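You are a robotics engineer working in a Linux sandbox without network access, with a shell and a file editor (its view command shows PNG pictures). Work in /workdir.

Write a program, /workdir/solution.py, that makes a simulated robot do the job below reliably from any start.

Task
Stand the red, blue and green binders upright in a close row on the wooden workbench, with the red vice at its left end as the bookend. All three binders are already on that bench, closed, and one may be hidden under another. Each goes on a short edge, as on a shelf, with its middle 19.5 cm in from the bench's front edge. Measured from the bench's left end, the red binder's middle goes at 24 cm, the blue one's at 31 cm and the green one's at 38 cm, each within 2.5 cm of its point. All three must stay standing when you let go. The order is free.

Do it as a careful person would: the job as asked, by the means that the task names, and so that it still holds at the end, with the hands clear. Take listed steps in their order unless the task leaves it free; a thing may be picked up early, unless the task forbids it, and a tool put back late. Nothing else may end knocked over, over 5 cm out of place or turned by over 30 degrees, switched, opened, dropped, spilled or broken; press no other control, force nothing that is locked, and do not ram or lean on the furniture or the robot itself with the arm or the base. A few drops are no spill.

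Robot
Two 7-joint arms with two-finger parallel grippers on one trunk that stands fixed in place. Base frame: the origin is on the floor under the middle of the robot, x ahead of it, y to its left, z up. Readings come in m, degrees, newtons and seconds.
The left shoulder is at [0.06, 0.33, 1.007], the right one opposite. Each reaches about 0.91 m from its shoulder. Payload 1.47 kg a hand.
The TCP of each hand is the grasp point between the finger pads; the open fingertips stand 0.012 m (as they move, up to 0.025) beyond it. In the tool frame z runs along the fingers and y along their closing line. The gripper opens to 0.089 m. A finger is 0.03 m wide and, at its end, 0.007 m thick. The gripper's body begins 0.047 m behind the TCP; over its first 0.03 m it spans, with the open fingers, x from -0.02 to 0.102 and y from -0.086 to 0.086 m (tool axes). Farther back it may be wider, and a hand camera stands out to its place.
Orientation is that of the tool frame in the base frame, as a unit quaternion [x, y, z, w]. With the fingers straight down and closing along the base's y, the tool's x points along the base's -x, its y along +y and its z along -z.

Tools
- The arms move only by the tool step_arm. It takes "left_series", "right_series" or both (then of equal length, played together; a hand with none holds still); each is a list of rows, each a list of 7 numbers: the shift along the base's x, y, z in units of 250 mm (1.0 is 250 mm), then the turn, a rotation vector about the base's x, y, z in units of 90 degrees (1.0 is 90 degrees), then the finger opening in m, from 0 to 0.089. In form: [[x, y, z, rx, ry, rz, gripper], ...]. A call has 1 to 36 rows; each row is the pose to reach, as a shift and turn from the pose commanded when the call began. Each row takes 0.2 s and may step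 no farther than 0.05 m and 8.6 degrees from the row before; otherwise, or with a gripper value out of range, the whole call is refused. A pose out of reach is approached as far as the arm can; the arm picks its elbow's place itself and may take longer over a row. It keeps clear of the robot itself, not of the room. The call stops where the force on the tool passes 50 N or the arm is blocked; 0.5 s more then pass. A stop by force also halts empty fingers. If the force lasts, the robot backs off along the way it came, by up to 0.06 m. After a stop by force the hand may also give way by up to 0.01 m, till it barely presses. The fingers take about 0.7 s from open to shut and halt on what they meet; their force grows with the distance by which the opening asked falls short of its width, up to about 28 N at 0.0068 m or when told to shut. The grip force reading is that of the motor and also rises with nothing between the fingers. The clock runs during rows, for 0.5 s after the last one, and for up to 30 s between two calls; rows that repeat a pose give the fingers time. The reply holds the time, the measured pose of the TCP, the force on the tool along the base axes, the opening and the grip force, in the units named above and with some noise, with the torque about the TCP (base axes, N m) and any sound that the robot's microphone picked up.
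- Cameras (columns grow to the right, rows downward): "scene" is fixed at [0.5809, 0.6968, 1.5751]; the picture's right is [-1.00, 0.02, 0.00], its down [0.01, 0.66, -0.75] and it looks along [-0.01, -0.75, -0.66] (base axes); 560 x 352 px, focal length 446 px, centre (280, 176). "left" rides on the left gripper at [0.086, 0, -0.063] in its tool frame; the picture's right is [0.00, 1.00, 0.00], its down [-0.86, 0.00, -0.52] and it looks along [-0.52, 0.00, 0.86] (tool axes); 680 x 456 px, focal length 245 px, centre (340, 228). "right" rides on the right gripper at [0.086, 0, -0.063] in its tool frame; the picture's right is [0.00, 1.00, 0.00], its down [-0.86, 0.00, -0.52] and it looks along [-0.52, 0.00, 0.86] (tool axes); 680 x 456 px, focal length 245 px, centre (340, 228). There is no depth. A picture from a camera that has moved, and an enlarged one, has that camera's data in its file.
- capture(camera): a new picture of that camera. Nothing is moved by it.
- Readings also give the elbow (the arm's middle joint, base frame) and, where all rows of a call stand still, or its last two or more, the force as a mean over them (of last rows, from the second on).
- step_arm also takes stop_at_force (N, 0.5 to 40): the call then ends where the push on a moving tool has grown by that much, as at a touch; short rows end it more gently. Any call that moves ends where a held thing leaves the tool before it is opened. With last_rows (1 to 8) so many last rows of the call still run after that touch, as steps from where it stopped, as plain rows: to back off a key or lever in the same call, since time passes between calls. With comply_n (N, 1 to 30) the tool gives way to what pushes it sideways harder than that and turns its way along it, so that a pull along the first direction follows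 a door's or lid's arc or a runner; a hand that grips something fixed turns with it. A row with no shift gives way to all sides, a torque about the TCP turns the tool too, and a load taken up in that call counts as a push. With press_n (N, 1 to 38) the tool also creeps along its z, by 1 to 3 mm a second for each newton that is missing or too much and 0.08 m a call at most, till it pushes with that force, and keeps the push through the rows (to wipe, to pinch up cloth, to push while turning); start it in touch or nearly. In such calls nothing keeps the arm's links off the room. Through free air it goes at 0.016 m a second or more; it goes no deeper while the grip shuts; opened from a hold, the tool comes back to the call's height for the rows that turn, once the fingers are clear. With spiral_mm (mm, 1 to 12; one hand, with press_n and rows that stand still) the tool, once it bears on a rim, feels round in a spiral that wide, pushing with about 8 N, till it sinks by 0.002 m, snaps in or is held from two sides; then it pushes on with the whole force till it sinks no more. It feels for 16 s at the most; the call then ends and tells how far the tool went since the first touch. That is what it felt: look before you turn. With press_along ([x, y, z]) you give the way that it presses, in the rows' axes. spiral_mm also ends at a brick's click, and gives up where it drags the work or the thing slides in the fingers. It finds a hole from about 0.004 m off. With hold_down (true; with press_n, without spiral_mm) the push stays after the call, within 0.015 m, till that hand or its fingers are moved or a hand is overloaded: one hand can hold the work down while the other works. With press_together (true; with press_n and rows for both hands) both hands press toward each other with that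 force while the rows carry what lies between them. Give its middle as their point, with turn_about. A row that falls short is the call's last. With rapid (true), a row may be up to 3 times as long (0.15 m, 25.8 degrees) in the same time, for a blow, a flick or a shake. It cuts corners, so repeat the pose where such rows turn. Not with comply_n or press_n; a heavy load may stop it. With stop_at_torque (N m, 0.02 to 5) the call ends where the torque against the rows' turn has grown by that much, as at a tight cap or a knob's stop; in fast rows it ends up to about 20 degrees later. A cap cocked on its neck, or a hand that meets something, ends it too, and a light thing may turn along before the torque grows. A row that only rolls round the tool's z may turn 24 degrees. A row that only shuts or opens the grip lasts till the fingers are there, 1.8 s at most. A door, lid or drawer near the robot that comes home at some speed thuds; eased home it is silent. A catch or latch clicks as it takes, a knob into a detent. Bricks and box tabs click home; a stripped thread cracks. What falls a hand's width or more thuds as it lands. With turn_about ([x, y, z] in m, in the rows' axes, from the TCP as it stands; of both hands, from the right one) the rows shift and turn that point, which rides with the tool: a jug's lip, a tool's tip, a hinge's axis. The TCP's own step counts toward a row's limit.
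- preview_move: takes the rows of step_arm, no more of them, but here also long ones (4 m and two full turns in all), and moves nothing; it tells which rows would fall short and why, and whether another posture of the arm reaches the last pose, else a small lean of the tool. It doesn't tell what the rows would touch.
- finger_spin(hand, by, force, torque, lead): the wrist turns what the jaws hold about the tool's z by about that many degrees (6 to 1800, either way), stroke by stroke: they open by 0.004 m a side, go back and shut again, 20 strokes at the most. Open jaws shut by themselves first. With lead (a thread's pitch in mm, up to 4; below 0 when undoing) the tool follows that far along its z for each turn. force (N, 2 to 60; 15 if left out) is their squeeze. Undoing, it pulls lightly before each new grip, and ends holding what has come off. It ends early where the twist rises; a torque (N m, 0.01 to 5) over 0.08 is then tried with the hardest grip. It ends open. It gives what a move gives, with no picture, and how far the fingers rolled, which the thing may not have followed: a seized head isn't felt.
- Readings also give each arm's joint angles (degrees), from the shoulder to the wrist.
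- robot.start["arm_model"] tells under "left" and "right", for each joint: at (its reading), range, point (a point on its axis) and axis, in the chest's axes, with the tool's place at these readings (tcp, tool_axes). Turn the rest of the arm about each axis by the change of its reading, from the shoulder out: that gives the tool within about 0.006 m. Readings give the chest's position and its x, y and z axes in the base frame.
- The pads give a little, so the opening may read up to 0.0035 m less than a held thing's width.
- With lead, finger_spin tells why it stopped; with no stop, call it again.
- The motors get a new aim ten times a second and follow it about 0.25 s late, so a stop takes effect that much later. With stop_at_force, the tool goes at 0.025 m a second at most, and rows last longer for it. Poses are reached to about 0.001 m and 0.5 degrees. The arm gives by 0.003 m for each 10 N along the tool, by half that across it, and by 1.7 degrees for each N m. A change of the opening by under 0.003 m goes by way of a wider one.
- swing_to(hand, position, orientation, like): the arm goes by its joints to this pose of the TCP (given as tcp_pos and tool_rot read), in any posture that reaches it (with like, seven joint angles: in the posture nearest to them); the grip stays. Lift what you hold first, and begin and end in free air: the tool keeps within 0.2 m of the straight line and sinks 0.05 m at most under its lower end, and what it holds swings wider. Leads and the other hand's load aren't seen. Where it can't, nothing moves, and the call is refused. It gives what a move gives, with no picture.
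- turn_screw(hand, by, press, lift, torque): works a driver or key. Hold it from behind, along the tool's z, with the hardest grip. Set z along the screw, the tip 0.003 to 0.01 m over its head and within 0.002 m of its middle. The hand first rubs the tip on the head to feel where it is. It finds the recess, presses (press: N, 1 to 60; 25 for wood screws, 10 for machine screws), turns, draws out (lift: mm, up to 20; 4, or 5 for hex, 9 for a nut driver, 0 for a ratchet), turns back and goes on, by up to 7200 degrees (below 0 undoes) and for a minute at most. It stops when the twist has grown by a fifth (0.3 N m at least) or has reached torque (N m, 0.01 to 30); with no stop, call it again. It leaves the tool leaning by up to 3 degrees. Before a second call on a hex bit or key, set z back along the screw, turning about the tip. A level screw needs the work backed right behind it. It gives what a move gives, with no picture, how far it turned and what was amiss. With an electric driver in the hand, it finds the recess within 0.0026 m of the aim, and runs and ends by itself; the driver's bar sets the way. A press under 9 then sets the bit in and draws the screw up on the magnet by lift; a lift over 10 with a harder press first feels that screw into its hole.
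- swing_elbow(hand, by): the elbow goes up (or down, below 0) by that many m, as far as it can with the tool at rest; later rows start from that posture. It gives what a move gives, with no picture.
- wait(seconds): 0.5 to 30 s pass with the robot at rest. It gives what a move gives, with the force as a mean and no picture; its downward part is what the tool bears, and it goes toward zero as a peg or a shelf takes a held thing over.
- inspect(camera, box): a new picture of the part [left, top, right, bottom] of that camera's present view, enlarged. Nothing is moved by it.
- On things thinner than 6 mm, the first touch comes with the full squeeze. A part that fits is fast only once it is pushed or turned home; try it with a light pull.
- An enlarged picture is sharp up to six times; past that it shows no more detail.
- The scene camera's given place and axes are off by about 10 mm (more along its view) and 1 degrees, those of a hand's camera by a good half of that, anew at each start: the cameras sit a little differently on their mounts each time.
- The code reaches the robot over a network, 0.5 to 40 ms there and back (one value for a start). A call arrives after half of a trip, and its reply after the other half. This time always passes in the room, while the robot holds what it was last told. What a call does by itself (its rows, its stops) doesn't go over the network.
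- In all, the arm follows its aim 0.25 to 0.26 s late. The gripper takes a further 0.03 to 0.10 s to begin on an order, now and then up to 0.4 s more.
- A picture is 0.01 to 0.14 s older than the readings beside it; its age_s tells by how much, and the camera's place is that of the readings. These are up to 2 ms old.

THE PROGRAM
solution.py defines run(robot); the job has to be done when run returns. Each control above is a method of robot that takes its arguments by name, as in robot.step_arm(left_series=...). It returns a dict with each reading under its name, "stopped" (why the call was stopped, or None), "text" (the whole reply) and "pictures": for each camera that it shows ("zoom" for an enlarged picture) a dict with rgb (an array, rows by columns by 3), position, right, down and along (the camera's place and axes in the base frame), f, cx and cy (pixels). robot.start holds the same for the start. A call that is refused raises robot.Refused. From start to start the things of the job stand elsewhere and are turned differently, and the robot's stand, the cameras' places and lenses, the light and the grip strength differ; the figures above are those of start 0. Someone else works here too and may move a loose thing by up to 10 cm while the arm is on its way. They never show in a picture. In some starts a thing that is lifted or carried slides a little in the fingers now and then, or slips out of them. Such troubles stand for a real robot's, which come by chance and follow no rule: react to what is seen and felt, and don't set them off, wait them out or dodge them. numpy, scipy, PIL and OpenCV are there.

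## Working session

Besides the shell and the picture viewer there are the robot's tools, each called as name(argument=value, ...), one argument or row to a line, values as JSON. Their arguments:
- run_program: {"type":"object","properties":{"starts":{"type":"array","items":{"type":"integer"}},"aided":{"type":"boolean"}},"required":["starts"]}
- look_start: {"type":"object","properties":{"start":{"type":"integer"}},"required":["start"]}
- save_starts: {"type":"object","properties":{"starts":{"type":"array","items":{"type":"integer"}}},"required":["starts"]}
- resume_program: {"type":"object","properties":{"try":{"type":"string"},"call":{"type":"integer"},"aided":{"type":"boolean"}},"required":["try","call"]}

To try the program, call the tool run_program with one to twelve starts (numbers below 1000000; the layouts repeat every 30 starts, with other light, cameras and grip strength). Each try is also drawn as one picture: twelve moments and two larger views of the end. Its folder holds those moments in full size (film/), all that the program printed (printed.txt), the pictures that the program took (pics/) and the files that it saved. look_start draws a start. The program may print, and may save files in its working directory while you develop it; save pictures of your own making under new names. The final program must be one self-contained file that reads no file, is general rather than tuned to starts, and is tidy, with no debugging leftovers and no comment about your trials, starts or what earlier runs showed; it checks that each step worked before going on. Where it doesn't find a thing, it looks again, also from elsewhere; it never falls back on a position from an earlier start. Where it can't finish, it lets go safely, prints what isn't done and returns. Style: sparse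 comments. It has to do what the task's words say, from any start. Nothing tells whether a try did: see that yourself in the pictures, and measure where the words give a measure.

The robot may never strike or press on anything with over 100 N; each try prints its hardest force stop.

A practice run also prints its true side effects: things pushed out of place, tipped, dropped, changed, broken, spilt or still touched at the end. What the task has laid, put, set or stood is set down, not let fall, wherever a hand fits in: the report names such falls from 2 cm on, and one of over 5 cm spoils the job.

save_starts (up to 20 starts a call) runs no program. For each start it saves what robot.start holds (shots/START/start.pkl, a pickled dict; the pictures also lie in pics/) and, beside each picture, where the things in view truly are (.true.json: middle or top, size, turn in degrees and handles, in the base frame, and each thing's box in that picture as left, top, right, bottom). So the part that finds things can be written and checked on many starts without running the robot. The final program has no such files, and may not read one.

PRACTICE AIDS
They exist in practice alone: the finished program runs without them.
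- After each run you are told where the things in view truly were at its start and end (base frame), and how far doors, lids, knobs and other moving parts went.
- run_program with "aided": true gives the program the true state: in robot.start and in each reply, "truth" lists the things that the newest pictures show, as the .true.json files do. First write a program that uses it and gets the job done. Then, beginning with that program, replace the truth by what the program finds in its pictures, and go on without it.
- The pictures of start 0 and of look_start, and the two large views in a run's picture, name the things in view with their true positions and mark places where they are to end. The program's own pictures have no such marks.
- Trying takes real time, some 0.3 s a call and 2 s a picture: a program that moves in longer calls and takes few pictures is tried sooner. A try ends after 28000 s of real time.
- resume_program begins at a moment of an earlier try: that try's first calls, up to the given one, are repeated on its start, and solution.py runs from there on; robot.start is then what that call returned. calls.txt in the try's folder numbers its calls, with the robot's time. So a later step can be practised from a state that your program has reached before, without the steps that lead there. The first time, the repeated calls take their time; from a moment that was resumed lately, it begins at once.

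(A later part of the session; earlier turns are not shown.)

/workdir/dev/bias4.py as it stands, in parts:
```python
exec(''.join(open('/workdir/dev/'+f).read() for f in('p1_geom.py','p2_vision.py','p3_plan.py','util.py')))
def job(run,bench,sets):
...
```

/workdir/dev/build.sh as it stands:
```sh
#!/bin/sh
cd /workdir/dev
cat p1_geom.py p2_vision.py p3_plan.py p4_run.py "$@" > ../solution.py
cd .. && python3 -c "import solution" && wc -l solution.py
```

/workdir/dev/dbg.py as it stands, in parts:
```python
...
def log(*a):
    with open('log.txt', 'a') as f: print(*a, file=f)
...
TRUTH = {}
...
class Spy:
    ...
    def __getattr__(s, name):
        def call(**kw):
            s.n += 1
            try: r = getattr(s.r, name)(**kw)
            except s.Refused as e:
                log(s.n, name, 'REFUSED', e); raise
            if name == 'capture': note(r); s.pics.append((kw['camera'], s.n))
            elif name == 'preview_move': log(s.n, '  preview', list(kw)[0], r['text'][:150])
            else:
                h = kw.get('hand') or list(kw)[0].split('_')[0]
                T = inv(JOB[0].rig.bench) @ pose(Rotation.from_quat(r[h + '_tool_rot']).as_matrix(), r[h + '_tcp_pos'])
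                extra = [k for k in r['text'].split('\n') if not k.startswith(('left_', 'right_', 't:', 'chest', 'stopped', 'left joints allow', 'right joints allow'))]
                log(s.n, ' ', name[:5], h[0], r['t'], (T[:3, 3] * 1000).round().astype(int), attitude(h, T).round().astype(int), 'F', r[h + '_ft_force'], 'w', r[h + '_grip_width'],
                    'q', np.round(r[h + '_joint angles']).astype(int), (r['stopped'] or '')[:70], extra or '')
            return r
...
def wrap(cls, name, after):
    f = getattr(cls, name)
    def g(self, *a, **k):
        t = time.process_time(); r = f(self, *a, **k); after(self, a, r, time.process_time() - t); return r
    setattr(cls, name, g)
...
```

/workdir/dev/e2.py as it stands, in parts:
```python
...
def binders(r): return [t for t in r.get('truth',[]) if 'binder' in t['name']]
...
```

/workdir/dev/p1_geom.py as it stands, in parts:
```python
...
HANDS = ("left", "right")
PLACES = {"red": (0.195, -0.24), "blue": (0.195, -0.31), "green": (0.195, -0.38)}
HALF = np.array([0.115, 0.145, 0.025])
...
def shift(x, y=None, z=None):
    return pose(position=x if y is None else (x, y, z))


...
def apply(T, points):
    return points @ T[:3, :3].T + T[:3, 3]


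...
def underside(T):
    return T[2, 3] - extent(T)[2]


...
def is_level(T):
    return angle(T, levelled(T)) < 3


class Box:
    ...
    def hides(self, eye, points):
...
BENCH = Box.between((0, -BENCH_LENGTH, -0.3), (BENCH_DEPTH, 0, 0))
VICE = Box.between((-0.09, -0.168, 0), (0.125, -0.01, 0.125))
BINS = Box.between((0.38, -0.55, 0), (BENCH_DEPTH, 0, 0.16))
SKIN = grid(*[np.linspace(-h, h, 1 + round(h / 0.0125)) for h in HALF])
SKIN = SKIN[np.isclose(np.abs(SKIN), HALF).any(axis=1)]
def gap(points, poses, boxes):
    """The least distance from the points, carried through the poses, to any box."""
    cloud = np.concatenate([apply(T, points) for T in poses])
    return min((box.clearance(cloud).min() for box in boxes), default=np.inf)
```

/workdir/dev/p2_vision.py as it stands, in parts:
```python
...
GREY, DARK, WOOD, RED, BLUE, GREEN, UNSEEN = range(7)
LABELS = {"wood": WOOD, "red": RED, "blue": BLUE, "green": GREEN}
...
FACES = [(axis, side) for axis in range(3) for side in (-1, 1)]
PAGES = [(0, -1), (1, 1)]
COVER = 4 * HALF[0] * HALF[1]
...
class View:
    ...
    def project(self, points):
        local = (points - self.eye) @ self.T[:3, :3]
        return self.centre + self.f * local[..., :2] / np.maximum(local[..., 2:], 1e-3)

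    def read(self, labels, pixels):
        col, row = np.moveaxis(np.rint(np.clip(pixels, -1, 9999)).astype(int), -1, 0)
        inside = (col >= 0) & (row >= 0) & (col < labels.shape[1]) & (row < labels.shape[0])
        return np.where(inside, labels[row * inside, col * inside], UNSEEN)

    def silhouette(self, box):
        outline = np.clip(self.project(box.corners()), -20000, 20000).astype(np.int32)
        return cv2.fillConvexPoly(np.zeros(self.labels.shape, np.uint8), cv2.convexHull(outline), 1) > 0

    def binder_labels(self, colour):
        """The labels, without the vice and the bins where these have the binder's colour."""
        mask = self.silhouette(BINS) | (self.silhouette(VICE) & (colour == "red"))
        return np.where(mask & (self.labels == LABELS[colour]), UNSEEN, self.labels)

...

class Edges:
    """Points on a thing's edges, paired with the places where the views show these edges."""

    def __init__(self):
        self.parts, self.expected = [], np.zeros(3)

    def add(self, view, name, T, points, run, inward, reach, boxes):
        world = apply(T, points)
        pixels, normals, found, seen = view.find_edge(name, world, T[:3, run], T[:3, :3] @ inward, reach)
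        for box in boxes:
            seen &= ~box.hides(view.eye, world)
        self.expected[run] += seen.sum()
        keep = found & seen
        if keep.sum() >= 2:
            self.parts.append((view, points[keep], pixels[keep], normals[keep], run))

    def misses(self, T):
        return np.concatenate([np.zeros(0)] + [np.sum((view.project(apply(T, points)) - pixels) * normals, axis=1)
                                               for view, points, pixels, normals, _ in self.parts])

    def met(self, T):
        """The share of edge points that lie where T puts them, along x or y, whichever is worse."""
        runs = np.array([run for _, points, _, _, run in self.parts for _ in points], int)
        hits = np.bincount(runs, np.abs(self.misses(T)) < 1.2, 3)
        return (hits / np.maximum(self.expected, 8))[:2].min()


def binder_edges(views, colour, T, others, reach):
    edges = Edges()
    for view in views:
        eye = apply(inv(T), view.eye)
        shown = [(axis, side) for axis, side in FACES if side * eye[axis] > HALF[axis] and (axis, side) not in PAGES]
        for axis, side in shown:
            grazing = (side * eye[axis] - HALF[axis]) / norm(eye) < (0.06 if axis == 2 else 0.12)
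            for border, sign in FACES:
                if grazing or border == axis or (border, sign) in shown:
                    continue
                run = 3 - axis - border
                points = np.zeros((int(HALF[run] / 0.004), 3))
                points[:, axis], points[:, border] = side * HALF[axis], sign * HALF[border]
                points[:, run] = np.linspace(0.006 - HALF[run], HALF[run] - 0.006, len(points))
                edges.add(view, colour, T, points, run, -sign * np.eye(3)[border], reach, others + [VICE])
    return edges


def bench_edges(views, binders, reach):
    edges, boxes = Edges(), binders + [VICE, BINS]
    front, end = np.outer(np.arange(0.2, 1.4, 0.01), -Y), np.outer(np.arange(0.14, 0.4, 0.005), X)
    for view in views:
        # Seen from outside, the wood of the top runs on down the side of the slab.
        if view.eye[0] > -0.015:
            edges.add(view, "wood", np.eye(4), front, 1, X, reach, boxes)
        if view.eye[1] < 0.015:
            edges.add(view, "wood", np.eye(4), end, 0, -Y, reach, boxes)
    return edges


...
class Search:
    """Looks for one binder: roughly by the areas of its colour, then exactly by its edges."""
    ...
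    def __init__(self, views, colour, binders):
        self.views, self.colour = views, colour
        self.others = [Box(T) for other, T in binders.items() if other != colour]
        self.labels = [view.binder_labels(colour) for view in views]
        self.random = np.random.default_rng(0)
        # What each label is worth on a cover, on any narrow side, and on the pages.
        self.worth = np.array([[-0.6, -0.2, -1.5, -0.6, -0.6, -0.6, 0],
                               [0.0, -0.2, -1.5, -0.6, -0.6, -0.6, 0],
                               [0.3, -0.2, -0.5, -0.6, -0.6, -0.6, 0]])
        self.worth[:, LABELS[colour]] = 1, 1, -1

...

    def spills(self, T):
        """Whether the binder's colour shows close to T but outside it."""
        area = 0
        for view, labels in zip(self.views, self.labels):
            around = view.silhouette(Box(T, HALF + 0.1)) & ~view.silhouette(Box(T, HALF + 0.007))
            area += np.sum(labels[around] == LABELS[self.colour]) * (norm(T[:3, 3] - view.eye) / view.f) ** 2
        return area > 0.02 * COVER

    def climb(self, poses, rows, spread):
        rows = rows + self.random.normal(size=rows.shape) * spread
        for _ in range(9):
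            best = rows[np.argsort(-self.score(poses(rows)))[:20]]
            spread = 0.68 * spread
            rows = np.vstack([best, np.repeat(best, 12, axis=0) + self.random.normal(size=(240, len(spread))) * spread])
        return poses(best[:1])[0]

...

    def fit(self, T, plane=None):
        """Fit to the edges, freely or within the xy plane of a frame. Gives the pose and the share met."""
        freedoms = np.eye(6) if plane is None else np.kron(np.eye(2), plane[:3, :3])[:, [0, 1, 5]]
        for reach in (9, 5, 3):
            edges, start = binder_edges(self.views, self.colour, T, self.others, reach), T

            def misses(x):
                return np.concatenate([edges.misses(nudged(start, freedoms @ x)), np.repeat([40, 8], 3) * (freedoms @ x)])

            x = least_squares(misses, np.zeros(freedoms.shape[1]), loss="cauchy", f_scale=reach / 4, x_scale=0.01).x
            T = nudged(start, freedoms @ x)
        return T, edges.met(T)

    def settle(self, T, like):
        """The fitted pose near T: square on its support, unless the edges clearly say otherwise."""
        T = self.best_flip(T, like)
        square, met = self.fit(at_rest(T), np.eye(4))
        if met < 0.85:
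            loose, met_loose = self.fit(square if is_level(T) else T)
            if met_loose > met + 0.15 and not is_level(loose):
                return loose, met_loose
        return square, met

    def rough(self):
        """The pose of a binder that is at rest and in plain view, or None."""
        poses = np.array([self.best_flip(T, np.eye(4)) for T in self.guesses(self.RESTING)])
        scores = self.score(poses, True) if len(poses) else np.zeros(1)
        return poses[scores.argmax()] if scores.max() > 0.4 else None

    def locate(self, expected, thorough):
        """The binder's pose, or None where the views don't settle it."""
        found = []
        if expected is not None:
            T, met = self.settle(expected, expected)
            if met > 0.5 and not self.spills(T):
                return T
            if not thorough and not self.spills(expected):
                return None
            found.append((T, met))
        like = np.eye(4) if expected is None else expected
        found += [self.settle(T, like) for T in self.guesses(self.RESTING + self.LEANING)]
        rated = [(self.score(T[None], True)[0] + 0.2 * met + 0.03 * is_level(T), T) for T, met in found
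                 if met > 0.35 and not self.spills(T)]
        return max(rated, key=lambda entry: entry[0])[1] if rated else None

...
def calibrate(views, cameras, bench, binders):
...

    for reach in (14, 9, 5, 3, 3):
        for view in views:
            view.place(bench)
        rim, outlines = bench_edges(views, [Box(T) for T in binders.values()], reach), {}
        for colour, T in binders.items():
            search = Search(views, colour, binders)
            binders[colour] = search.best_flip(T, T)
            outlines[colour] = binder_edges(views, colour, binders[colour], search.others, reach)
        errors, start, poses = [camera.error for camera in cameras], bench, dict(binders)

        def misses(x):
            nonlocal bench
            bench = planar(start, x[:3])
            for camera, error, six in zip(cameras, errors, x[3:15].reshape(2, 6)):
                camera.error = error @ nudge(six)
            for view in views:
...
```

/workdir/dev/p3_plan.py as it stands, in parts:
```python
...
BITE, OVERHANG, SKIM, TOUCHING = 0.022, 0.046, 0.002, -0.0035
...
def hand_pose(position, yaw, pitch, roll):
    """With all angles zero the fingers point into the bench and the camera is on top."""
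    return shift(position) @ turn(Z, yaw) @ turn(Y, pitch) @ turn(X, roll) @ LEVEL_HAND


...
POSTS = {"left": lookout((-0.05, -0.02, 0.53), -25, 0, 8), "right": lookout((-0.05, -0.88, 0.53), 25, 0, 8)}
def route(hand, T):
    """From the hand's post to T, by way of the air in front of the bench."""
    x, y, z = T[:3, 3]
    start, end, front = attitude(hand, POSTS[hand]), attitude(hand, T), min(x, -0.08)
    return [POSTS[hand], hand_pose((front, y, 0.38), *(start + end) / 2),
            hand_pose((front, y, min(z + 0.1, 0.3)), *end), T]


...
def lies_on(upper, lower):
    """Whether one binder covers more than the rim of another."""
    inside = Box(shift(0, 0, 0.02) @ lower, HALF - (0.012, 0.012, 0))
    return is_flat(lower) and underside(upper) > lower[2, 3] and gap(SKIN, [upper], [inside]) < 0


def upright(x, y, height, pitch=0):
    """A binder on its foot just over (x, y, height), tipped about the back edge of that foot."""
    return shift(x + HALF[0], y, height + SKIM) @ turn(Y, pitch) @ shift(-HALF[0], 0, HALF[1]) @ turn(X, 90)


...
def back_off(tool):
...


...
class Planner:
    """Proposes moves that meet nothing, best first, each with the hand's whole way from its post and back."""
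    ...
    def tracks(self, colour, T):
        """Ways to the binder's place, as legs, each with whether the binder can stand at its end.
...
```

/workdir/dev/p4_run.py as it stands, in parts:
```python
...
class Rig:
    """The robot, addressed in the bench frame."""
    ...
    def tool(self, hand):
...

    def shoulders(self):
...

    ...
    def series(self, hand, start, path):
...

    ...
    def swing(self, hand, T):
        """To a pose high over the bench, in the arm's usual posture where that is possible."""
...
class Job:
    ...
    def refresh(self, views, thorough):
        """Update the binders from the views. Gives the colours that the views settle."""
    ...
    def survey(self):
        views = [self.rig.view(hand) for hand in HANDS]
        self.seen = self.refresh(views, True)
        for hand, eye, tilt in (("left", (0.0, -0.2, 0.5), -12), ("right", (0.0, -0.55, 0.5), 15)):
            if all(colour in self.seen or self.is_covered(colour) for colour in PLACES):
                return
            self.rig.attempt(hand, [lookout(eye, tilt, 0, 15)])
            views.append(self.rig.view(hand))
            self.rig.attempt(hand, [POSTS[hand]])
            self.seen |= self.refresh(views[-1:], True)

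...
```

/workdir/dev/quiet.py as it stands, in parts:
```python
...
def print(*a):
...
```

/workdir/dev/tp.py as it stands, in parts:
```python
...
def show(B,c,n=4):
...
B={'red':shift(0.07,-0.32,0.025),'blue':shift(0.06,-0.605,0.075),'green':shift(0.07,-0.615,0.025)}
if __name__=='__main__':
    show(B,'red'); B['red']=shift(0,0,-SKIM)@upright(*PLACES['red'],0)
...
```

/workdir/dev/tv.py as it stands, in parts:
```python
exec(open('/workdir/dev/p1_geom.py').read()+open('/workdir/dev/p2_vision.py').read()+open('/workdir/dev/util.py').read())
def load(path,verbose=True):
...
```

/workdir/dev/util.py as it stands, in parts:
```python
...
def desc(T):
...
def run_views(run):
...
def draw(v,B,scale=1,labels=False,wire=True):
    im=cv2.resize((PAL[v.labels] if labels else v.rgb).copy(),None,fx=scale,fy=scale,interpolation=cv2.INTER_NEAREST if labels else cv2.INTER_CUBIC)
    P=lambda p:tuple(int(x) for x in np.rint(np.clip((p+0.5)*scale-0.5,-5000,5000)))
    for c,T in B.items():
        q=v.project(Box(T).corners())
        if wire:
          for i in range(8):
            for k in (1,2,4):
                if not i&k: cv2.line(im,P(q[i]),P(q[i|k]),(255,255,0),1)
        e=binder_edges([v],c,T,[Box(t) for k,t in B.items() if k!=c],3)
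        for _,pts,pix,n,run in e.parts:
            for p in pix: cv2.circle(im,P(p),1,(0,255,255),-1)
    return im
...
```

```bash
cd /workdir && python3 - <<'E'
s=open('dev/p2_vision.py').read()
a=s.index("    def binder_labels"); b=s.index("class Edges:")
s=s[:a]+'''    def lookalikes(self, name):
        """Where the vice or the bins may have a binder's colour."""
        return (self.labels == LABELS[name]) & (self.silhouette(BINS) | (self.silhouette(VICE) & (name == "red")))

    def find_edge(self, name, at, normal, reach):
        """Where the named colour ends along the normals through these pixels, and whether it does."""
        steps = np.arange(-reach - 4, reach + 4.01, 0.5)
        line = at[:, None] + steps[:, None] * normal[:, None]
        labels = self.read(self.labels, line)
        own, seen = labels == LABELS[name], labels != UNSEEN
        k = np.arange(8, len(steps) - 8)
        ends = (own[:, k] & own[:, k - 2] & own[:, k - 4] & ~own[:, k + 1] & ~own[:, k + 3] & ~own[:, k + 5]
                & seen[:, k + 8])
        best = k[np.argmin(np.where(ends, np.abs(steps[k]), np.inf), axis=1)]
        profile = map_coordinates(self.contrast[name], [line[..., 1], line[..., 0]], order=1, mode="nearest")
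        window = best[:, None] + np.arange(-6, 7)
        fall = np.maximum(np.take_along_axis(-np.gradient(profile, axis=1), window, 1), 0) ** 3 + 1e-9
        offset = (fall * steps[window]).sum(axis=1) / fall.sum(axis=1)
        return at + offset[:, None] * normal, ends.any(axis=1)


'''+s[b:]
a=s.index("    def add(self, view"); b=s.index("    def misses(self, T)")
s=s[:a]+'''    def add(self, view, name, labels, T, points, run, inward, reach, boxes):
        world, inward = apply(T, points), T[:3, :3] @ inward
        at = view.project(world)
        normal = (view.project(world + 0.002 * T[:3, run]) - at) @ np.array([[0, 1], [-1, 0]])
        normal /= np.maximum(norm(normal, axis=1, keepdims=True), 1e-9)
        scale = np.sum(normal * (at - view.project(world + 0.002 * inward)), axis=1, keepdims=True) / 0.002
        normal *= np.where(scale < 0, -1, 1)
        # An edge can be found only where a few pixels of the face beside it show.
        strip = 3.5 / np.maximum(np.abs(scale), 1)
        visible = (strip[:, 0] < 0.04) & (view.read(view.labels, at) != UNSEEN)
        for box in boxes:
            visible &= ~box.hides(view.eye, world) & ~box.hides(view.eye, world + strip * inward)
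        pixels, found = view.find_edge(name, at, normal, reach)
        self.expected[run] += np.sum(visible & (found | (view.read(labels, at + 3 * normal) != UNSEEN)))
        keep = found & visible
        if keep.sum() >= 2:
            self.parts.append((view, points[keep], pixels[keep], normal[keep], run))

'''+s[b:]
a=s.index("def binder_edges"); b=s.index("def bench_edges")
s=s[:a]+s[b:]
s=s.replace('''edges.add(view, "wood", np.eye(4)''','''edges.add(view, "wood", view.labels, np.eye(4)''')
s=s.replace("self.labels = [view.binder_labels(colour) for view in views]","self.labels = [np.where(view.lookalikes(colour), UNSEEN, view.labels) for view in views]")
s=s.replace('''    def fit(self, T, plane=None):''','''    def edges(self, T, reach):
        edges = Edges()
        for view, labels in zip(self.views, self.labels):
            eye = apply(inv(T), view.eye)
            facing = [(axis, side) for axis, side in FACES if side * eye[axis] > HALF[axis]]
            coloured = [face for face in facing if face not in PAGES]
            for (axis, side), (border, sign) in itertools.product(coloured, FACES):
                if border == axis or (border, sign) in coloured:
                    continue
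                # The covers are rounded, and the pages begin a cover's thickness in.
                deep, short = (0.004, 0.001) if (border, sign) in facing else (0.0015, 0.0015)
                run = 3 - axis - border
                points = np.zeros((int(HALF[run] / 0.004), 3))
                points[:, axis], points[:, border] = side * (HALF[axis] - deep), sign * (HALF[border] - short)
                points[:, run] = np.linspace(0.007 - HALF[run], HALF[run] - 0.007, len(points))
                edges.add(view, self.colour, labels, T, points, run, -sign * np.eye(3)[border], reach,
                          self.others + [VICE])
        return edges

    def fit(self, T, plane=None):''')
s=s.replace("binder_edges(self.views, self.colour, T, self.others, reach), T","self.edges(T, reach), T")
s=s.replace("binder_edges(views, colour, binders[colour], search.others, reach)","search.edges(binders[colour], reach)")
s=s.replace('''    def rough(self):''','''    def can_rest(self, T):
        """It must not be inside another binder, and if it leans, it must lean on something."""
        if gap(SKIN, [T], self.others + [BENCH]) < -0.012:
            return False
        return is_level(T) or (underside(T) < 0.06 and gap(SKIN, [T], self.others + [VICE, BINS]) < 0.012)

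    def rough(self):''')
s=s.replace("if met > 0.35 and not self.spills(T)]","if met > 0.4 and self.can_rest(T) and not self.spills(T)]")
s=s.replace("if met_loose > met + 0.15 and not is_level(loose):","if met_loose > met + 0.15 and not is_level(loose) and self.can_rest(loose):")
open('dev/p2_vision.py','w').write(s)
s=open('dev/util.py').read()
s=s.replace("binder_edges([v],c,T,[Box(t) for k,t in B.items() if k!=c],3)","Search([v],c,B).edges(T,3)")
open('dev/util.py','w').write(s)
s=open('dev/p4_run.py').read()
s=s.replace("self.seen |= self.refresh(views[-1:], True)","self.seen = self.refresh(views, True)")
open('dev/p4_run.py','w').write(s)
s=open('dev/dbg.py').read()
s+='''
CALLS = []
_view = Rig.view
def view(self, hand):
    v = _view(self, hand); v.index = len(self.robot.pics) - 1; return v
Rig.view = view
_sinit = Search.__init__
def sinit(self, views, colour, binders): _sinit(self, views, colour, binders); self.B = dict(binders)
Search.__init__ = sinit
def record(kind):
    def f(s, a, r, t):
        CALLS.append((kind, [v.index for v in s.views], s.colour, s.B, a, r, [np.array(x['centre']) - TRUTH['origin'] for x in TRUTH['b']] if 'origin' in TRUTH else None))
        pickle.dump(CALLS, open('calls.pkl', 'wb'))
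    return f
wrap(Search, 'track', record('track')); wrap(Search, 'locate', record('locate'))
'''
open('dev/dbg.py','w').write(s)
E
python3 dev/tv.py | grep -v rough | cut -c1-70 | grep "err\|0\.[0-9]* 0\.[0-9]$"; dev/build.sh dbg.py
```

```text
  bench err [ 0.0019 -0.0004] -0.14 0.77 2.7
   blue [ 0.0597 -0.6064  0.075 ] zyx [-0.  0.  0.] 0.79 0.3
  bench err [ 0.0005 -0.0008] 0.01 0.75 3.2
   red [ 0.069  -0.3198  0.025 ] zyx [0.1 0.  0. ] 0.99 0.1
   blue [ 0.0594 -0.6061  0.075 ] zyx [0. 0. 0.] 0.97 0.2
  bench err [-0.001  -0.0013] -0.08 0.81 2.8
  bench err [0.0009 0.0002] -0.17 0.83 4.0
   blue [ 0.06   -0.6048  0.075 ] zyx [179.9   0.  180. ] 0.76 0.4
  bench err [-0.0002 -0.002 ] 0.05 0.81 4.8
   red [ 0.0703 -0.3186  0.025 ] zyx [-0.1  0.   0. ] 0.99 0.2
   blue [ 0.0602 -0.6043  0.075 ] zyx [-0.  0.  0.] 0.77 0.4
  bench err [-0.0005 -0.0015] -0.01 0.73 4.5
   blue [ 0.0602 -0.6062  0.075 ] zyx [-0.  0.  0.] 0.99 0.2
1080 solution.py
```

run_program(
  starts=[0,22],
  aided=true,
)

```text
start 0: the program ran to its end; ended at 289 s after 107 calls; force stops 0; side effects: none; picture: runs/012_start0/film.png
truly, at the start (base frame, m): report binder middle [0.65, 0.18, 0.925], turned 26.0 degrees; fitting bench top top [0.905, -0.25, 0.9], turned -90.0 degrees; report binder middle [0.64, -0.105, 0.975], turned 50.0 degrees; report binder middle [0.65, -0.115, 0.925], turned 20.0 degrees; vice screw bar middle [0.5, 0.41, 0.946], turned to -0.0 degrees (shut 0.0, open 200.0); vice jaw middle [0.574, 0.41, 0.97], slid to -0.0 (shut 0.0, open 0.08)
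truly, at the end (base frame, m): report binder middle [0.778, 0.258, 1.045], turned 89.0 degrees; fitting bench top top [0.905, -0.25, 0.9], turned -90.0 degrees; report binder middle [0.776, 0.19, 1.045], turned 89.0 degrees; report binder middle [0.776, 0.119, 1.045], turned 90.0 degrees; vice jaw middle [0.574, 0.41, 0.97], slid to -0.0 (shut 0.0, open 0.08); vice screw bar middle [0.5, 0.41, 0.946], turned to -0.0 degrees (shut 0.0, open 200.0)
truly, parts that move: vice screw bar turns from 0 (shut) to 200 (open) degrees: -0 at the start, -0 to -0 on the way, -0 at the end; vice jaw slides from 0 (shut) to 80 (open) mm: -0 at the start, -0 to -0 on the way, -0 at the end
Not done: the red binder is not seen standing in its place.
Not done: the blue binder is not seen standing in its place.

start 22: the program ran to its end; ended at 275 s after 129 calls; force stops 0; side effects: none; picture: runs/012_start22/film.png
truly, at the start (base frame, m): report binder middle [0.55, 0.08, 0.925], turned 26.0 degrees; fitting bench top top [0.805, -0.35, 0.9], turned -90.0 degrees; report binder middle [0.54, -0.205, 0.975], turned 50.0 degrees; report binder middle [0.55, -0.215, 0.925], turned 20.0 degrees; vice screw bar middle [0.4, 0.31, 0.946], turned to -0.0 degrees (shut 0.0, open 200.0); vice jaw middle [0.474, 0.31, 0.97], slid to -0.0 (shut 0.0, open 0.08)
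truly, at the end (base frame, m): report binder middle [0.675, 0.161, 1.045], turned 90.0 degrees; fitting bench top top [0.805, -0.35, 0.9], turned -90.0 degrees; report binder middle [0.674, 0.094, 1.045], turned 90.0 degrees; report binder middle [0.678, 0.019, 1.045], turned 90.0 degrees; vice jaw middle [0.474, 0.31, 0.97], slid to -0.0 (shut 0.0, open 0.08); vice screw bar middle [0.4, 0.31, 0.946], turned to -0.0 degrees (shut 0.0, open 200.0)
truly, parts that move: vice screw bar turns from 0 (shut) to 200 (open) degrees: -0 at the start, -0 to -0 on the way, -0 at the end; vice jaw slides from 0 (shut) to 80 (open) mm: -0 at the start, -0 to -0 on the way, -0 at the end
Not done: the red binder is not seen standing in its place.
Not done: the blue binder is not seen standing in its place.
```

```bash
cd /workdir && cat > dev/sl.sh <<'E'
#!/bin/sh
for r in "$@"; do echo "== $r"; grep -v "^[0-9]* *step_\|^[0-9]* *swing\|every row" /workdir/runs/$r/log.txt | sed 's/np.float64//; s/  */ /g; s/\[ /[/g' | cut -c1-${W:-200}; done
E
chmod +x dev/sl.sh; dev/sl.sh 012_start0 012_start22
```

```text
== 012_start0
BENCH [582 500 900] [0 0 0] [0.002 -0. 0. ] 9.0
REFRESH True 3.0 red [70 -320 25] [0 0 0] err [0 0 0] | blue [59 -606 75] [0 0 0] err [-1 -1 0] | green? [59 -606 25] [0 0 0] err [-11 9 0]
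PLAN ('Push', 'blue', 'right', array([0., 65., 0.]), '') 0.5
REFRESH False 0.2 red [70 -320 25] [0 0 0] err [0 0 0] | blue [60 -606 75] [0 0 0] err [0 -1 0] | green? [59 -606 25] [0 0 0] err [-11 9 0]
REFRESH True 0.3 red [69 -321 25] [0 0 0] err [-1 -1 0] | blue [18 -606 75] [0 0 0] err [0 -1 0] | green [69 -616 25] [0 0 0] err [-1 -1 0]
PLAN ('Carry', 'red', 'right', array([-0., 0., -90.]), 0.089) 0.1
REFRESH False 0.2 red [69 -321 25] [0 0 0] err [-1 -1 0] | blue [18 -606 75] [0 0 0] err [0 -1 0] | green [70 -614 25] [0 0 0] err [0 1 0]
TRACK red exp [68 -320 25] [0 0 0] got [70 -321 25] [0 0 0] ('err [0 -1 0]', (0.94)) 0.1
TRACK red exp [71 -321 148] [0 0 90] got [72 -321 149] [0 1 90] ('err [-1 0 1]', (0.92)) 0.1
TRACK red exp [195 -242 147] [0 0 90] got [197 -242 149] [0 0 90] ('err [0 1 3]', (0.65)) 0.1
REFRESH True 4.4 red? [195 -242 147] [0 0 90] err [-1 0 2] | blue [19 -608 75] [-1 0 0] err [0 -1 0] | green [70 -616 25] [0 0 0] err [0 -1 0]
REFRESH True 5.3 red? [195 -242 147] [0 0 90] err [-1 0 2] | blue [19 -607 75] [-1 0 0] err [0 0 0] | green [70 -616 25] [0 0 0] err [0 -1 0]
REFRESH True 7.3 red? [195 -242 147] [0 0 90] err [-1 0 2] | blue [18 -607 75] [-1 0 0] err [-1 0 0] | green [70 -616 25] [0 0 0] err [0 -1 0]
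54 preview left_series left hand would fall short: row 10, 11, 12, 16 (row 10: joint 7 at its end (1 is at the shoulder); short by 0.003 m and 20.0 degrees; another posture 
PLAN ('Carry', 'blue', 'left', array([-16., -0., -90.]), 0.089) 2.2
REFRESH False 2.3 red? [195 -242 147] [0 0 90] err [-1 0 2] | blue [19 -608 75] [-1 0 0] err [0 -1 0] | green [69 -616 25] [0 0 0] err [-1 -1 0]
TRACK blue exp [21 -607 75] [0 0 0] got [19 -608 75] [-1 0 0] ('err [0 -1 0]', (0.84)) 0.1
TRACK blue exp [90 -606 232] [0 25 90] got [89 -606 234] [0 25 90] ('err [-1 1 0]', (0.83)) 0.0
TRACK blue exp [122 -400 182] [0 25 90] got None 0.4
TRACK blue exp [50 -401 150] [0 -1 90] got None 0.3
TRACK blue exp [196 -310 147] [1 1 90] got [194 -310 147] [1 1 90] ('err [-1 1 0]', (0.91)) 0.0
REFRESH True 8.9 red? [195 -242 147] [0 0 90] err [-3 0 2] | blue? [196 -310 147] [1 1 90] err [1 1 2] | green [70 -616 25] [0 0 0] err [0 -1 0]
REFRESH True 11.4 red? [195 -242 147] [0 0 90] err [-3 0 2] | blue? [196 -310 147] [1 1 90] err [1 1 2] | green [70 -615 25] [0 0 0] err [0 0 0]
REFRESH True 11.7 red? [195 -242 147] [0 0 90] err [-3 0 2] | blue? [196 -310 147] [1 1 90] err [1 1 2] | green [70 -615 25] [0 0 0] err [0 0 0]
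PLAN ('Carry', 'green', 'left', array([-0., 0., 90.]), 0.089) 3.7
REFRESH False 2.4 red? [195 -242 147] [0 0 90] err [-3 0 2] | blue? [196 -310 147] [1 1 90] err [1 1 2] | green [70 -616 25] [0 0 0] err [0 -1 0]
TRACK green exp [70 -615 25] [0 0 0] got [70 -616 25] [0 0 0] ('err [0 -1 0]', (0.93)) 0.1
TRACK green exp [69 -616 146] [0 0 90] got [68 -616 145] [0 0 90] ('err [-2 1 -1]', (0.9)) 0.1
TRACK green exp [195 -379 147] [0 0 90] got [195 -379 147] [0 1 90] ('err [-1 2 0]', (0.9)) 0.0
REFRESH True 6.2 red? [195 -242 147] [0 0 90] err [-3 0 2] | blue? [196 -310 147] [1 1 90] err [0 0 2] | green [194 -381 145] [0 0 90] err [-2 0 0]
REFRESH True 9.4 red? [195 -242 147] [0 0 90] err [-3 0 2] | blue? [196 -310 147] [1 1 90] err [0 0 2] | green [194 -382 145] [0 0 90] err [-2 -1 0]
REFRESH True 13.2 red? [195 -242 147] [0 0 90] err [-3 0 2] | blue? [196 -310 147] [1 1 90] err [0 0 2] | green [194 -381 145] [0 0 90] err [-2 0 0]
PLAN None 2.4
== 012_start22
BENCH [481 400 900] [0 0 0] [0.001 0. 0. ] 8.2
REFRESH True 2.7 red [70 -320 25] [0 0 0] err [0 0 0] | blue [60 -605 75] [0 0 0] err [0 0 0] | green? [60 -605 25] [0 0 0] err [-10 10 0]
PLAN ('Push', 'blue', 'right', array([-0., 65., 0.]), '') 0.4
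REFRESH False 0.2 red [70 -320 25] [0 0 0] err [0 0 0] | blue [60 -605 75] [0 0 0] err [0 0 0] | green? [60 -605 25] [0 0 0] err [-10 10 0]
REFRESH True 0.4 red [70 -320 25] [0 0 0] err [0 0 0] | blue [18 -604 75] [-1 0 0] err [0 0 0] | green [69 -615 25] [0 0 0] err [-1 0 0]
PLAN ('Carry', 'red', 'right', array([-0., 0., -90.]), 0.089) 0.1
REFRESH False 0.2 red [70 -319 25] [0 0 0] err [0 1 0] | blue [19 -604 75] [0 0 0] err [1 0 0] | green [70 -614 25] [0 0 0] err [0 1 0]
TRACK red exp [69 -321 25] [0 0 0] got [70 -319 25] [0 0 0] ('err [0 1 0]', (0.94)) 0.0
TRACK red exp [71 -321 148] [0 0 90] got [71 -321 146] [0 0 90] ('err [0 0 1]', (0.93)) 0.1
TRACK red exp [195 -239 148] [0 0 90] got [195 -239 146] [0 0 90] ('err [0 0 1]', (0.72)) 0.0
REFRESH True 3.5 red? [195 -239 148] [0 0 90] err [0 0 3] | blue [19 -606 75] [0 0 0] err [0 -1 0] | green [69 -615 25] [0 0 0] err [-1 0 0]
REFRESH True 4.9 red? [195 -239 148] [0 0 90] err [0 0 3] | blue [19 -606 75] [0 0 0] err [0 -1 0] | green [70 -615 25] [0 0 0] err [0 0 0]
REFRESH True 5.9 red? [195 -239 148] [0 0 90] err [0 0 3] | blue [19 -605 75] [0 0 0] err [0 0 0] | green [69 -615 25] [0 0 0] err [-1 0 0]
54 preview left_series left hand would fall short: row 10, 11, 12, 15, 16, 17, 18, 19, 20, 21, 22 (row 10: joint 7 at its end (1 is at the shoulder); short by 0.005 m and 33
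55 preview left_series left hand would fall short: row 2, 3, 4, 5, 6, 7, 8, 9, 10, 11, 12 (row 2: the arm would meet the robot's body; short by 0.021 m and 4.0 degrees; anot
56 preview left_series left hand would fall short: row 10, 11, 12, 15, 16, 17, 18, 19, 20, 21, 22 (row 10: joint 7 at its end (1 is at the shoulder); short by 0.005 m and 33
57 preview left_series left hand would fall short: row 2, 3, 4, 5, 6, 7, 8, 9, 10, 11, 12 (row 2: the arm would meet the robot's body; short by 0.021 m and 4.0 degrees; anot
58 preview left_series left hand would fall short: row 10, 11, 12, 14, 15, 16, 17, 18, 19, 20, 21, 22 (row 10: the arm would meet the robot's body; short by 0.005 m and 39.0
59 preview left_series left hand would fall short: row 2, 3, 4, 5, 6, 7, 8 (row 2: the arm would meet the robot's body; short by 0.062 m and 12.0 degrees; another posture of
60 preview left_series left hand would fall short: row 10, 11, 12, 14, 15, 16, 17, 18, 19, 20, 21, 22 (row 10: the arm would meet the robot's body; short by 0.005 m and 39.0
61 preview left_series left hand would fall short: row 2, 3, 4, 5, 6, 7, 8 (row 2: the arm would meet the robot's body; short by 0.062 m and 12.0 degrees; another posture of
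PLAN ('Carry', 'blue', 'right', array([-15., -0., -90.]), 0.089) 3.3
REFRESH False 0.2 red [196 -240 145] [0 0 90] err [1 -1 0] | blue [19 -606 75] [0 0 0] err [0 -1 0] | green [70 -616 25] [0 0 0] err [0 -1 0]
TRACK blue exp [18 -605 76] [0 0 0] got [19 -606 76] [-1 0 0] ('err [0 -1 1]', (0.93)) 0.0
TRACK blue exp [94 -609 231] [-1 25 89] got [95 -609 232] [-1 25 89] ('err [0 1 2]', (0.94)) 0.0
TRACK blue exp [121 -396 181] [1 25 91] got [122 -396 182] [1 25 91] ('err [0 1 2]', (0.72)) 0.1
TRACK blue exp [50 -401 153] [-1 -1 90] got [50 -401 148] [-1 -1 90] ('err [0 0 2]', (0.92)) 0.1
TRACK blue exp [194 -306 153] [0 -1 90] got [193 -306 147] [0 0 90] ('err [0 1 2]', (0.42)) 0.1
REFRESH True 9.1 red? [196 -240 145] [0 0 90] err [1 -1 0] | blue? [194 -306 153] [0 -1 90] err [1 1 8] | green [70 -615 25] [0 0 0] err [0 0 0]
REFRESH True 9.4 red? [196 -240 145] [0 0 90] err [1 -1 0] | blue? [194 -306 153] [0 -1 90] err [1 1 8] | green [70 -615 25] [0 0 0] err [0 0 0]
REFRESH True 14.6 red? [196 -240 145] [0 0 90] err [1 -1 0] | blue? [194 -306 153] [0 -1 90] err [1 1 8] | green [70 -614 25] [0 0 0] err [0 1 0]
90 preview left_series left hand would fall short: row 12 (row 12: the arm would meet the robot's body; short by 0.035 m and 0.0 degrees; another posture of the arm reaches 
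91 preview left_series left hand would fall short: row 2, 3, 4, 5, 6 (row 2: joint 5, 7 at its end (1 is at the shoulder); short by 0.02 m and 3.0 degrees; another posture o
92 preview left_series left hand would fall short: row 12 (row 12: the arm would meet the robot's body; short by 0.035 m and 0.0 degrees; another posture of the arm reaches 
93 preview left_series left hand would fall short: row 2, 3, 4, 5, 6 (row 2: joint 5, 7 at its end (1 is at the shoulder); short by 0.02 m and 3.0 degrees; another posture o
94 preview left_series left hand would fall short: row 10, 11, 12, 13, 15, 16, 17 (row 10: the arm would meet the robot's body; short by 0.002 m and 45.0 degrees; another po
95 preview left_series left hand would fall short: row 10, 11, 12, 13, 15, 16, 17 (row 10: the arm would meet the robot's body; short by 0.002 m and 45.0 degrees; another po
96 preview left_series left hand would fall short: row 10, 11, 12, 13, 15, 16, 17 (row 10: the arm would meet the robot's body; short by 0.004 m and 50.0 degrees; another po
97 preview left_series left hand would fall short: row 2, 3, 4, 5, 6, 8, 9, 10, 11, 12 (row 2: joint 5, 7 at its end (1 is at the shoulder); short by 0.012 m and 2.0 degrees
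98 preview left_series left hand would fall short: row 10, 11, 12, 13, 15, 16, 17 (row 10: the arm would meet the robot's body; short by 0.004 m and 50.0 degrees; another po
99 preview left_series left hand would fall short: row 2, 3, 4, 5, 6, 8, 9, 10, 11, 12 (row 2: joint 5, 7 at its end (1 is at the shoulder); short by 0.012 m and 2.0 degrees
100 preview right_series right hand would fall short: row 3 (row 3: the arm would meet the robot's body; short by 0.068 m and 0.0 degrees; another posture of the arm reaches t
101 preview right_series right hand would fall short: row 2, 3, 4, 5, 6, 7, 8, 9, 10, 11, 12, 13, 14, 15, 16 (row 2: joint 4, 7 at its end (1 is at the shoulder); short by 0.0
102 preview right_series right hand would fall short: row 3 (row 3: the arm would meet the robot's body; short by 0.068 m and 0.0 degrees; another posture of the arm reaches t
103 preview right_series right hand would fall short: row 2, 3, 4, 5, 6, 7, 8, 9, 10, 11, 12, 13, 14, 15, 16 (row 2: joint 4, 7 at its end (1 is at the shoulder); short by 0.0
104 preview right_series right hand would fall short: row 2, 3, 4, 5, 6, 7, 8, 9, 10, 11, 12, 13, 14, 15, 16 (row 2: joint 5, 7 at its end (1 is at the shoulder); short by 0.0
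105 preview right_series right hand would fall short: row 2, 3, 4, 5, 6, 7, 8, 9, 10, 11, 12, 13, 14, 15, 16 (row 2: joint 5, 7 at its end (1 is at the shoulder); short by 0.0
PLAN ('Carry', 'green', 'right', array([-15., 0., -90.]), 0.089) 4.8
REFRESH False 0.3 red [196 -239 145] [0 0 90] err [1 0 0] | blue [193 -309 145] [0 0 90] err [0 -2 0] | green [71 -615 25] [0 0 0] err [1 0 0]
TRACK green exp [68 -614 25] [0 0 0] got [71 -616 25] [0 0 0] ('err [1 -1 0]', (0.93)) 0.1
TRACK green exp [71 -614 146] [0 0 90] got [73 -614 147] [0 0 90] ('err [0 1 2]', (0.92)) 0.1
TRACK green exp [195 -378 147] [0 0 90] got None 0.4
REFRESH True 6.8 red? [196 -239 145] [0 0 90] err [1 0 0] | blue? [193 -309 145] [0 0 90] err [-1 -3 0] | green [197 -381 145] [0 0 90] err [-1 0 0]
REFRESH True 11.0 red? [196 -239 145] [0 0 90] err [1 0 0] | blue? [193 -309 145] [0 0 90] err [-1 -3 0] | green [197 -381 145] [-1 0 90] err [-1 0 0]
REFRESH True 14.1 red? [196 -239 145] [0 0 90] err [1 0 0] | blue? [193 -309 145] [0 0 90] err [-1 -3 0] | green [197 -380 145] [-1 0 90] err [-1 1 0]
PLAN None 2.8
```

```bash
cd /workdir && python3 - <<'E'
s=open('dev/p2_vision.py').read()
a=s.index("    def spills(self"); b=s.index("    def climb(")
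s=s[:a]+'''    def spills(self, T):
        """Whether patches of the binder's colour run on beyond T."""
        area = 0
        for view, labels in zip(self.views, self.labels):
            inside = view.silhouette(Box(T, HALF + 0.007))
            patches = cv2.connectedComponents(np.uint8(labels == LABELS[self.colour]))[1]
            beyond = np.isin(patches, np.unique(patches[inside & (patches > 0)])) & ~inside
            area += beyond.sum() * (norm(T[:3, 3] - view.eye) / view.f) ** 2
        return area > 0.02 * COVER

'''+s[b:]
open('dev/p2_vision.py','w').write(s)
E
cat > dev/replay.py <<'E'
exec(''.join(open('/workdir/dev/'+f).read() for f in('p1_geom.py','p2_vision.py','p3_plan.py','util.py')))
def replay(run,only_bad=True):
    get,ns=run_views(run); cache={}
    def V(i):
        if i not in cache: cache[i]=get(ns[i])
        return cache[i]
    n=bad=0
    for kind,idx,c,B,a,r,truth in pickle.load(open(f'/workdir/runs/{run}/calls.pkl','rb')):
        if c=='green' and a[0] is not None and lies_on(B.get('blue',shift(Z*-1)),a[0]) and len(idx)==1: continue
        S=Search([V(i) for i in idx],c,B); t=time.time()
        T=getattr(S,kind)(*a); t=time.time()-t
        err=None if T is None or not truth else min((T[:3,3]-p for p in truth),key=norm)
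        n+=1
        if T is None or (err is not None and norm(err)>0.005) or not only_bad:
            bad+=1
            F,met=S.fit(a[0],a[0]) if kind=='track' else S.settle(a[0],a[0])
            print(run,kind,[ns[i] for i in idx],c,a[1:],'exp',(a[0][:3,3]*1000).round(),'->',None if T is None else (err*1000).round() if err is not None else desc(T),'met',met.round(2),S.edges(F,3).expected,'spill',S.spills(F),round(t,1))
    print(run,n,bad)
if __name__=='__main__':
    for r in sys.argv[1:]: replay(r)
E
python3 dev/replay.py 012_start0 012_start22
python3 - <<'E'
import pickle,json,glob
d={}
for s in range(30):
    st=pickle.load(open(f'/workdir/shots/{s}/start.pkl','rb'))
    t=json.load(open(glob.glob(f'/workdir/shots/{s}/pics/*scene.true.json')[0]))
    t=t if isinstance(t,list) else t.get('things',t)
    red=max([x['centre'] for x in t if 'binder' in x['name']],key=lambda c:c[1])
    d.setdefault((round(red[0]-0.07,2),round(red[1]+0.32,2)),[]).append((s,round(st['chest position'][2],3)))
for k in sorted(d): print(k,d[k])
E
```

```text
012_start0 locate [21, 23] green (True,) exp [  59. -606.   25.] -> None met 0.0 [28.  2. 12.] spill False 3.5
012_start0 locate [109] red (False,) exp [ 195. -242.  147.] -> None met 0.0 [28.  2.  0.] spill False 0.1
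012_start0 53 2
012_start22 locate [21, 23] green (True,) exp [  60. -605.   25.] -> None met 0.0 [28.  2. 12.] spill False 2.6
012_start22 track [142] green () exp [ 195. -378.  147.] -> None met 0.25 [28.  4.  0.] spill False 0.3
012_start22 53 2
(0.48, 0.4) [(22, 1.007)]
(0.48, 0.45) [(1, 1.007), (16, 1.007), (18, 1.007), (25, 1.007), (28, 1.007)]
(0.48, 0.5) [(2, 1.007), (23, 1.007), (24, 1.007)]
(0.53, 0.4) [(4, 1.007), (11, 1.007), (12, 1.007), (13, 1.007), (15, 1.007), (29, 1.007)]
(0.53, 0.45) [(3, 1.007), (6, 1.007), (10, 1.007), (14, 1.007), (27, 1.007)]
(0.53, 0.5) [(7, 1.007), (17, 1.007), (26, 1.007)]
(0.58, 0.4) [(5, 1.007)]
(0.58, 0.45) [(8, 1.007), (19, 1.007), (20, 1.007), (21, 1.007)]
(0.58, 0.5) [(0, 1.007), (9, 1.007)]
```

```bash
cd /workdir && cat > dev/reach.py <<'E'


import re
def run(robot):
    rig = Rig(robot)
    red = max([np.array(t['centre']) for t in robot.start['truth'] if 'binder' in t['name']], key=lambda c: c[1])
    rig.bench = shift(red[0] - 0.07, red[1] + 0.32, 0.9)
    for h in HANDS: rig.swing(h, POSTS[h])
    out = open('log.txt', 'a')
    stand = lambda c: shift(0, 0, -SKIM) @ upright(*PLACES[c], 0)
    cases = {'red': {'red': shift(0.07, -0.32, 0.025), 'blue': shift(0.02, -0.605, 0.075), 'green': shift(0.07, -0.615, 0.025)},
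             'blue': {'red': stand('red'), 'blue': shift(0.02, -0.605, 0.075), 'green': shift(0.07, -0.615, 0.025)},
             'green': {'red': stand('red'), 'blue': stand('blue'), 'green': shift(0.07, -0.615, 0.025)}}
    print('Q', [np.round(rig.reading[h + '_joint angles']).astype(int).tolist() for h in HANDS], file=out)
    for c, B in cases.items():
        T = B[c]; P = Planner(B, rig.shoulders())
        legs = next(P.tracks(c, T)); way = [p for leg, _ in legs for p in leg]
        for hand, roll in (('right', -90), ('left', 90), ('left', -90)):
            if c == 'red' and hand == 'left' and roll == 90: continue
            res = []
            for up, slant in ((0.07, 0), (0.07, -15), (0.07, -30)) if c == 'blue' else ((0, 0), (0, -15), (0.03, -30), (0.07, -15)):
                grasp = hand_pose((BITE - HALF[0], up, 0), slant, 0, roll)
                entry, carried = back_off(T @ grasp), [p @ grasp for p in way]
                path = route(hand, entry)[1:] + [T @ grasp] + carried + route(hand, back_off(carried[-1]))[::-1]
                text = robot.preview_move(**rig.series(hand, rig.tool(hand), path))['text']
                m = re.search(r'row ([\d, ]+) \(row \d+: (.*?)[;(]', text)
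                res.append('ok' if not m else m[1].split(',')[0] + '-' + m[1].split(', ')[-1] + ':' + m[2].replace("the arm would meet the robot's body", 'B').replace('joint ', 'j').replace(' at its end ', '').replace(', ', '').replace('the arm is ', '')[:6])
            print(c, hand, roll, ' '.join(f'{r:12s}' for r in res), file=out)
    out.close()
E
dev/build.sh reach.py
```

```text
1045 solution.py
```

run_program(
  starts=[22,2,3,5,0],
  aided=true,
)

```text
start 22: the program ran to its end; ended at 8 s after 31 calls; force stops 0; side effects: none; picture: runs/013_start22/film.png
truly, at the start (base frame, m): report binder middle [0.55, 0.08, 0.925], turned 26.0 degrees; fitting bench top top [0.805, -0.35, 0.9], turned -90.0 degrees; report binder middle [0.54, -0.205, 0.975], turned 50.0 degrees; report binder middle [0.55, -0.215, 0.925], turned 20.0 degrees; vice screw bar middle [0.4, 0.31, 0.946], turned to -0.0 degrees (shut 0.0, open 200.0); vice jaw middle [0.474, 0.31, 0.97], slid to -0.0 (shut 0.0, open 0.08)
truly, at the end (base frame, m): report binder middle [0.55, 0.08, 0.925], turned 26.0 degrees; fitting bench top top [0.805, -0.35, 0.9], turned -90.0 degrees; report binder middle [0.54, -0.205, 0.975], turned 50.0 degrees; report binder middle [0.55, -0.215, 0.925], turned 20.0 degrees; vice jaw middle [0.474, 0.31, 0.97], slid to -0.0 (shut 0.0, open 0.08); vice screw bar middle [0.4, 0.31, 0.946], turned to -0.0 degrees (shut 0.0, open 200.0)
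truly, parts that move: vice screw bar turns from 0 (shut) to 200 (open) degrees: -0 at the start, -0 to -0 on the way, -0 at the end; vice jaw slides from 0 (shut) to 80 (open) mm: -0 at the start, -0 to -0 on the way, -0 at the end

start 2: the program ran to its end; ended at 7 s after 31 calls; force stops 0; side effects: none; picture: runs/013_start2/film.png
truly, at the start (base frame, m): report binder middle [0.55, 0.18, 0.925], turned 26.0 degrees; fitting bench top top [0.805, -0.25, 0.9], turned -90.0 degrees; report binder middle [0.54, -0.105, 0.975], turned 50.0 degrees; report binder middle [0.55, -0.115, 0.925], turned 20.0 degrees; vice screw bar middle [0.4, 0.41, 0.946], turned to -0.0 degrees (shut 0.0, open 200.0); vice jaw middle [0.475, 0.41, 0.97], slid to -0.0 (shut 0.0, open 0.08)
truly, at the end (base frame, m): report binder middle [0.55, 0.18, 0.925], turned 26.0 degrees; fitting bench top top [0.805, -0.25, 0.9], turned -90.0 degrees; report binder middle [0.54, -0.105, 0.975], turned 50.0 degrees; report binder middle [0.55, -0.115, 0.925], turned 20.0 degrees; vice jaw middle [0.475, 0.41, 0.97], slid to -0.0 (shut 0.0, open 0.08); vice screw bar middle [0.4, 0.41, 0.946], turned to -0.0 degrees (shut 0.0, open 200.0)
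truly, parts that move: vice screw bar turns from 0 (shut) to 200 (open) degrees: -0 at the start, -0 to -0 on the way, -0 at the end; vice jaw slides from 0 (shut) to 80 (open) mm: -0 at the start, -0 to -0 on the way, -0 at the end

start 3: the program ran to its end; ended at 8 s after 31 calls; force stops 0; side effects: none; picture: runs/013_start3/film.png
truly, at the start (base frame, m): report binder middle [0.6, 0.13, 0.925], turned 26.0 degrees; fitting bench top top [0.855, -0.3, 0.9], turned -90.0 degrees; report binder middle [0.59, -0.155, 0.975], turned 50.0 degrees; report binder middle [0.6, -0.165, 0.925], turned 20.0 degrees; vice screw bar middle [0.45, 0.36, 0.946], turned to -0.0 degrees (shut 0.0, open 200.0); vice jaw middle [0.525, 0.36, 0.97], slid to -0.0 (shut 0.0, open 0.08)
truly, at the end (base frame, m): report binder middle [0.6, 0.13, 0.925], turned 26.0 degrees; fitting bench top top [0.855, -0.3, 0.9], turned -90.0 degrees; report binder middle [0.59, -0.155, 0.975], turned 50.0 degrees; report binder middle [0.6, -0.165, 0.925], turned 20.0 degrees; vice jaw middle [0.525, 0.36, 0.97], slid to -0.0 (shut 0.0, open 0.08); vice screw bar middle [0.45, 0.36, 0.946], turned to -0.0 degrees (shut 0.0, open 200.0)
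truly, parts that move: vice screw bar turns from 0 (shut) to 200 (open) degrees: -0 at the start, -0 to -0 on the way, -0 at the end; vice jaw slides from 0 (shut) to 80 (open) mm: -0 at the start, -0 to -0 on the way, -0 at the end

start 5: the program ran to its end; ended at 7 s after 31 calls; force stops 0; side effects: none; picture: runs/013_start5/film.png
truly, at the start (base frame, m): report binder middle [0.65, 0.08, 0.925], turned 26.0 degrees; fitting bench top top [0.905, -0.35, 0.9], turned -90.0 degrees; report binder middle [0.64, -0.205, 0.975], turned 50.0 degrees; report binder middle [0.65, -0.215, 0.925], turned 20.0 degrees; vice screw bar middle [0.5, 0.31, 0.946], turned to -0.0 degrees (shut 0.0, open 200.0); vice jaw middle [0.574, 0.31, 0.97], slid to -0.0 (shut 0.0, open 0.08)
truly, at the end (base frame, m): report binder middle [0.65, 0.08, 0.925], turned 26.0 degrees; fitting bench top top [0.905, -0.35, 0.9], turned -90.0 degrees; report binder middle [0.64, -0.205, 0.975], turned 50.0 degrees; report binder middle [0.65, -0.215, 0.925], turned 20.0 degrees; vice jaw middle [0.574, 0.31, 0.97], slid to -0.0 (shut 0.0, open 0.08); vice screw bar middle [0.5, 0.31, 0.946], turned to -0.0 degrees (shut 0.0, open 200.0)
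truly, parts that move: vice screw bar turns from 0 (shut) to 200 (open) degrees: -0 at the start, -0 to -0 on the way, -0 at the end; vice jaw slides from 0 (shut) to 80 (open) mm: -0 at the start, -0 to -0 on the way, -0 at the end

start 0: the program ran to its end; ended at 8 s after 31 calls; force stops 0; side effects: none; picture: runs/013_start0/film.png
truly, at the start (base frame, m): report binder middle [0.65, 0.18, 0.925], turned 26.0 degrees; fitting bench top top [0.905, -0.25, 0.9], turned -90.0 degrees; report binder middle [0.64, -0.105, 0.975], turned 50.0 degrees; report binder middle [0.65, -0.115, 0.925], turned 20.0 degrees; vice screw bar middle [0.5, 0.41, 0.946], turned to -0.0 degrees (shut 0.0, open 200.0); vice jaw middle [0.574, 0.41, 0.97], slid to -0.0 (shut 0.0, open 0.08)
truly, at the end (base frame, m): report binder middle [0.65, 0.18, 0.925], turned 26.0 degrees; fitting bench top top [0.905, -0.25, 0.9], turned -90.0 degrees; report binder middle [0.64, -0.105, 0.975], turned 50.0 degrees; report binder middle [0.65, -0.115, 0.925], turned 20.0 degrees; vice jaw middle [0.574, 0.41, 0.97], slid to -0.0 (shut 0.0, open 0.08); vice screw bar middle [0.5, 0.41, 0.946], turned to -0.0 degrees (shut 0.0, open 200.0)
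truly, parts that move: vice screw bar turns from 0 (shut) to 200 (open) degrees: -0 at the start, -0 to -0 on the way, -0 at the end; vice jaw slides from 0 (shut) to 80 (open) mm: -0 at the start, -0 to -0 on the way, -0 at the end
```

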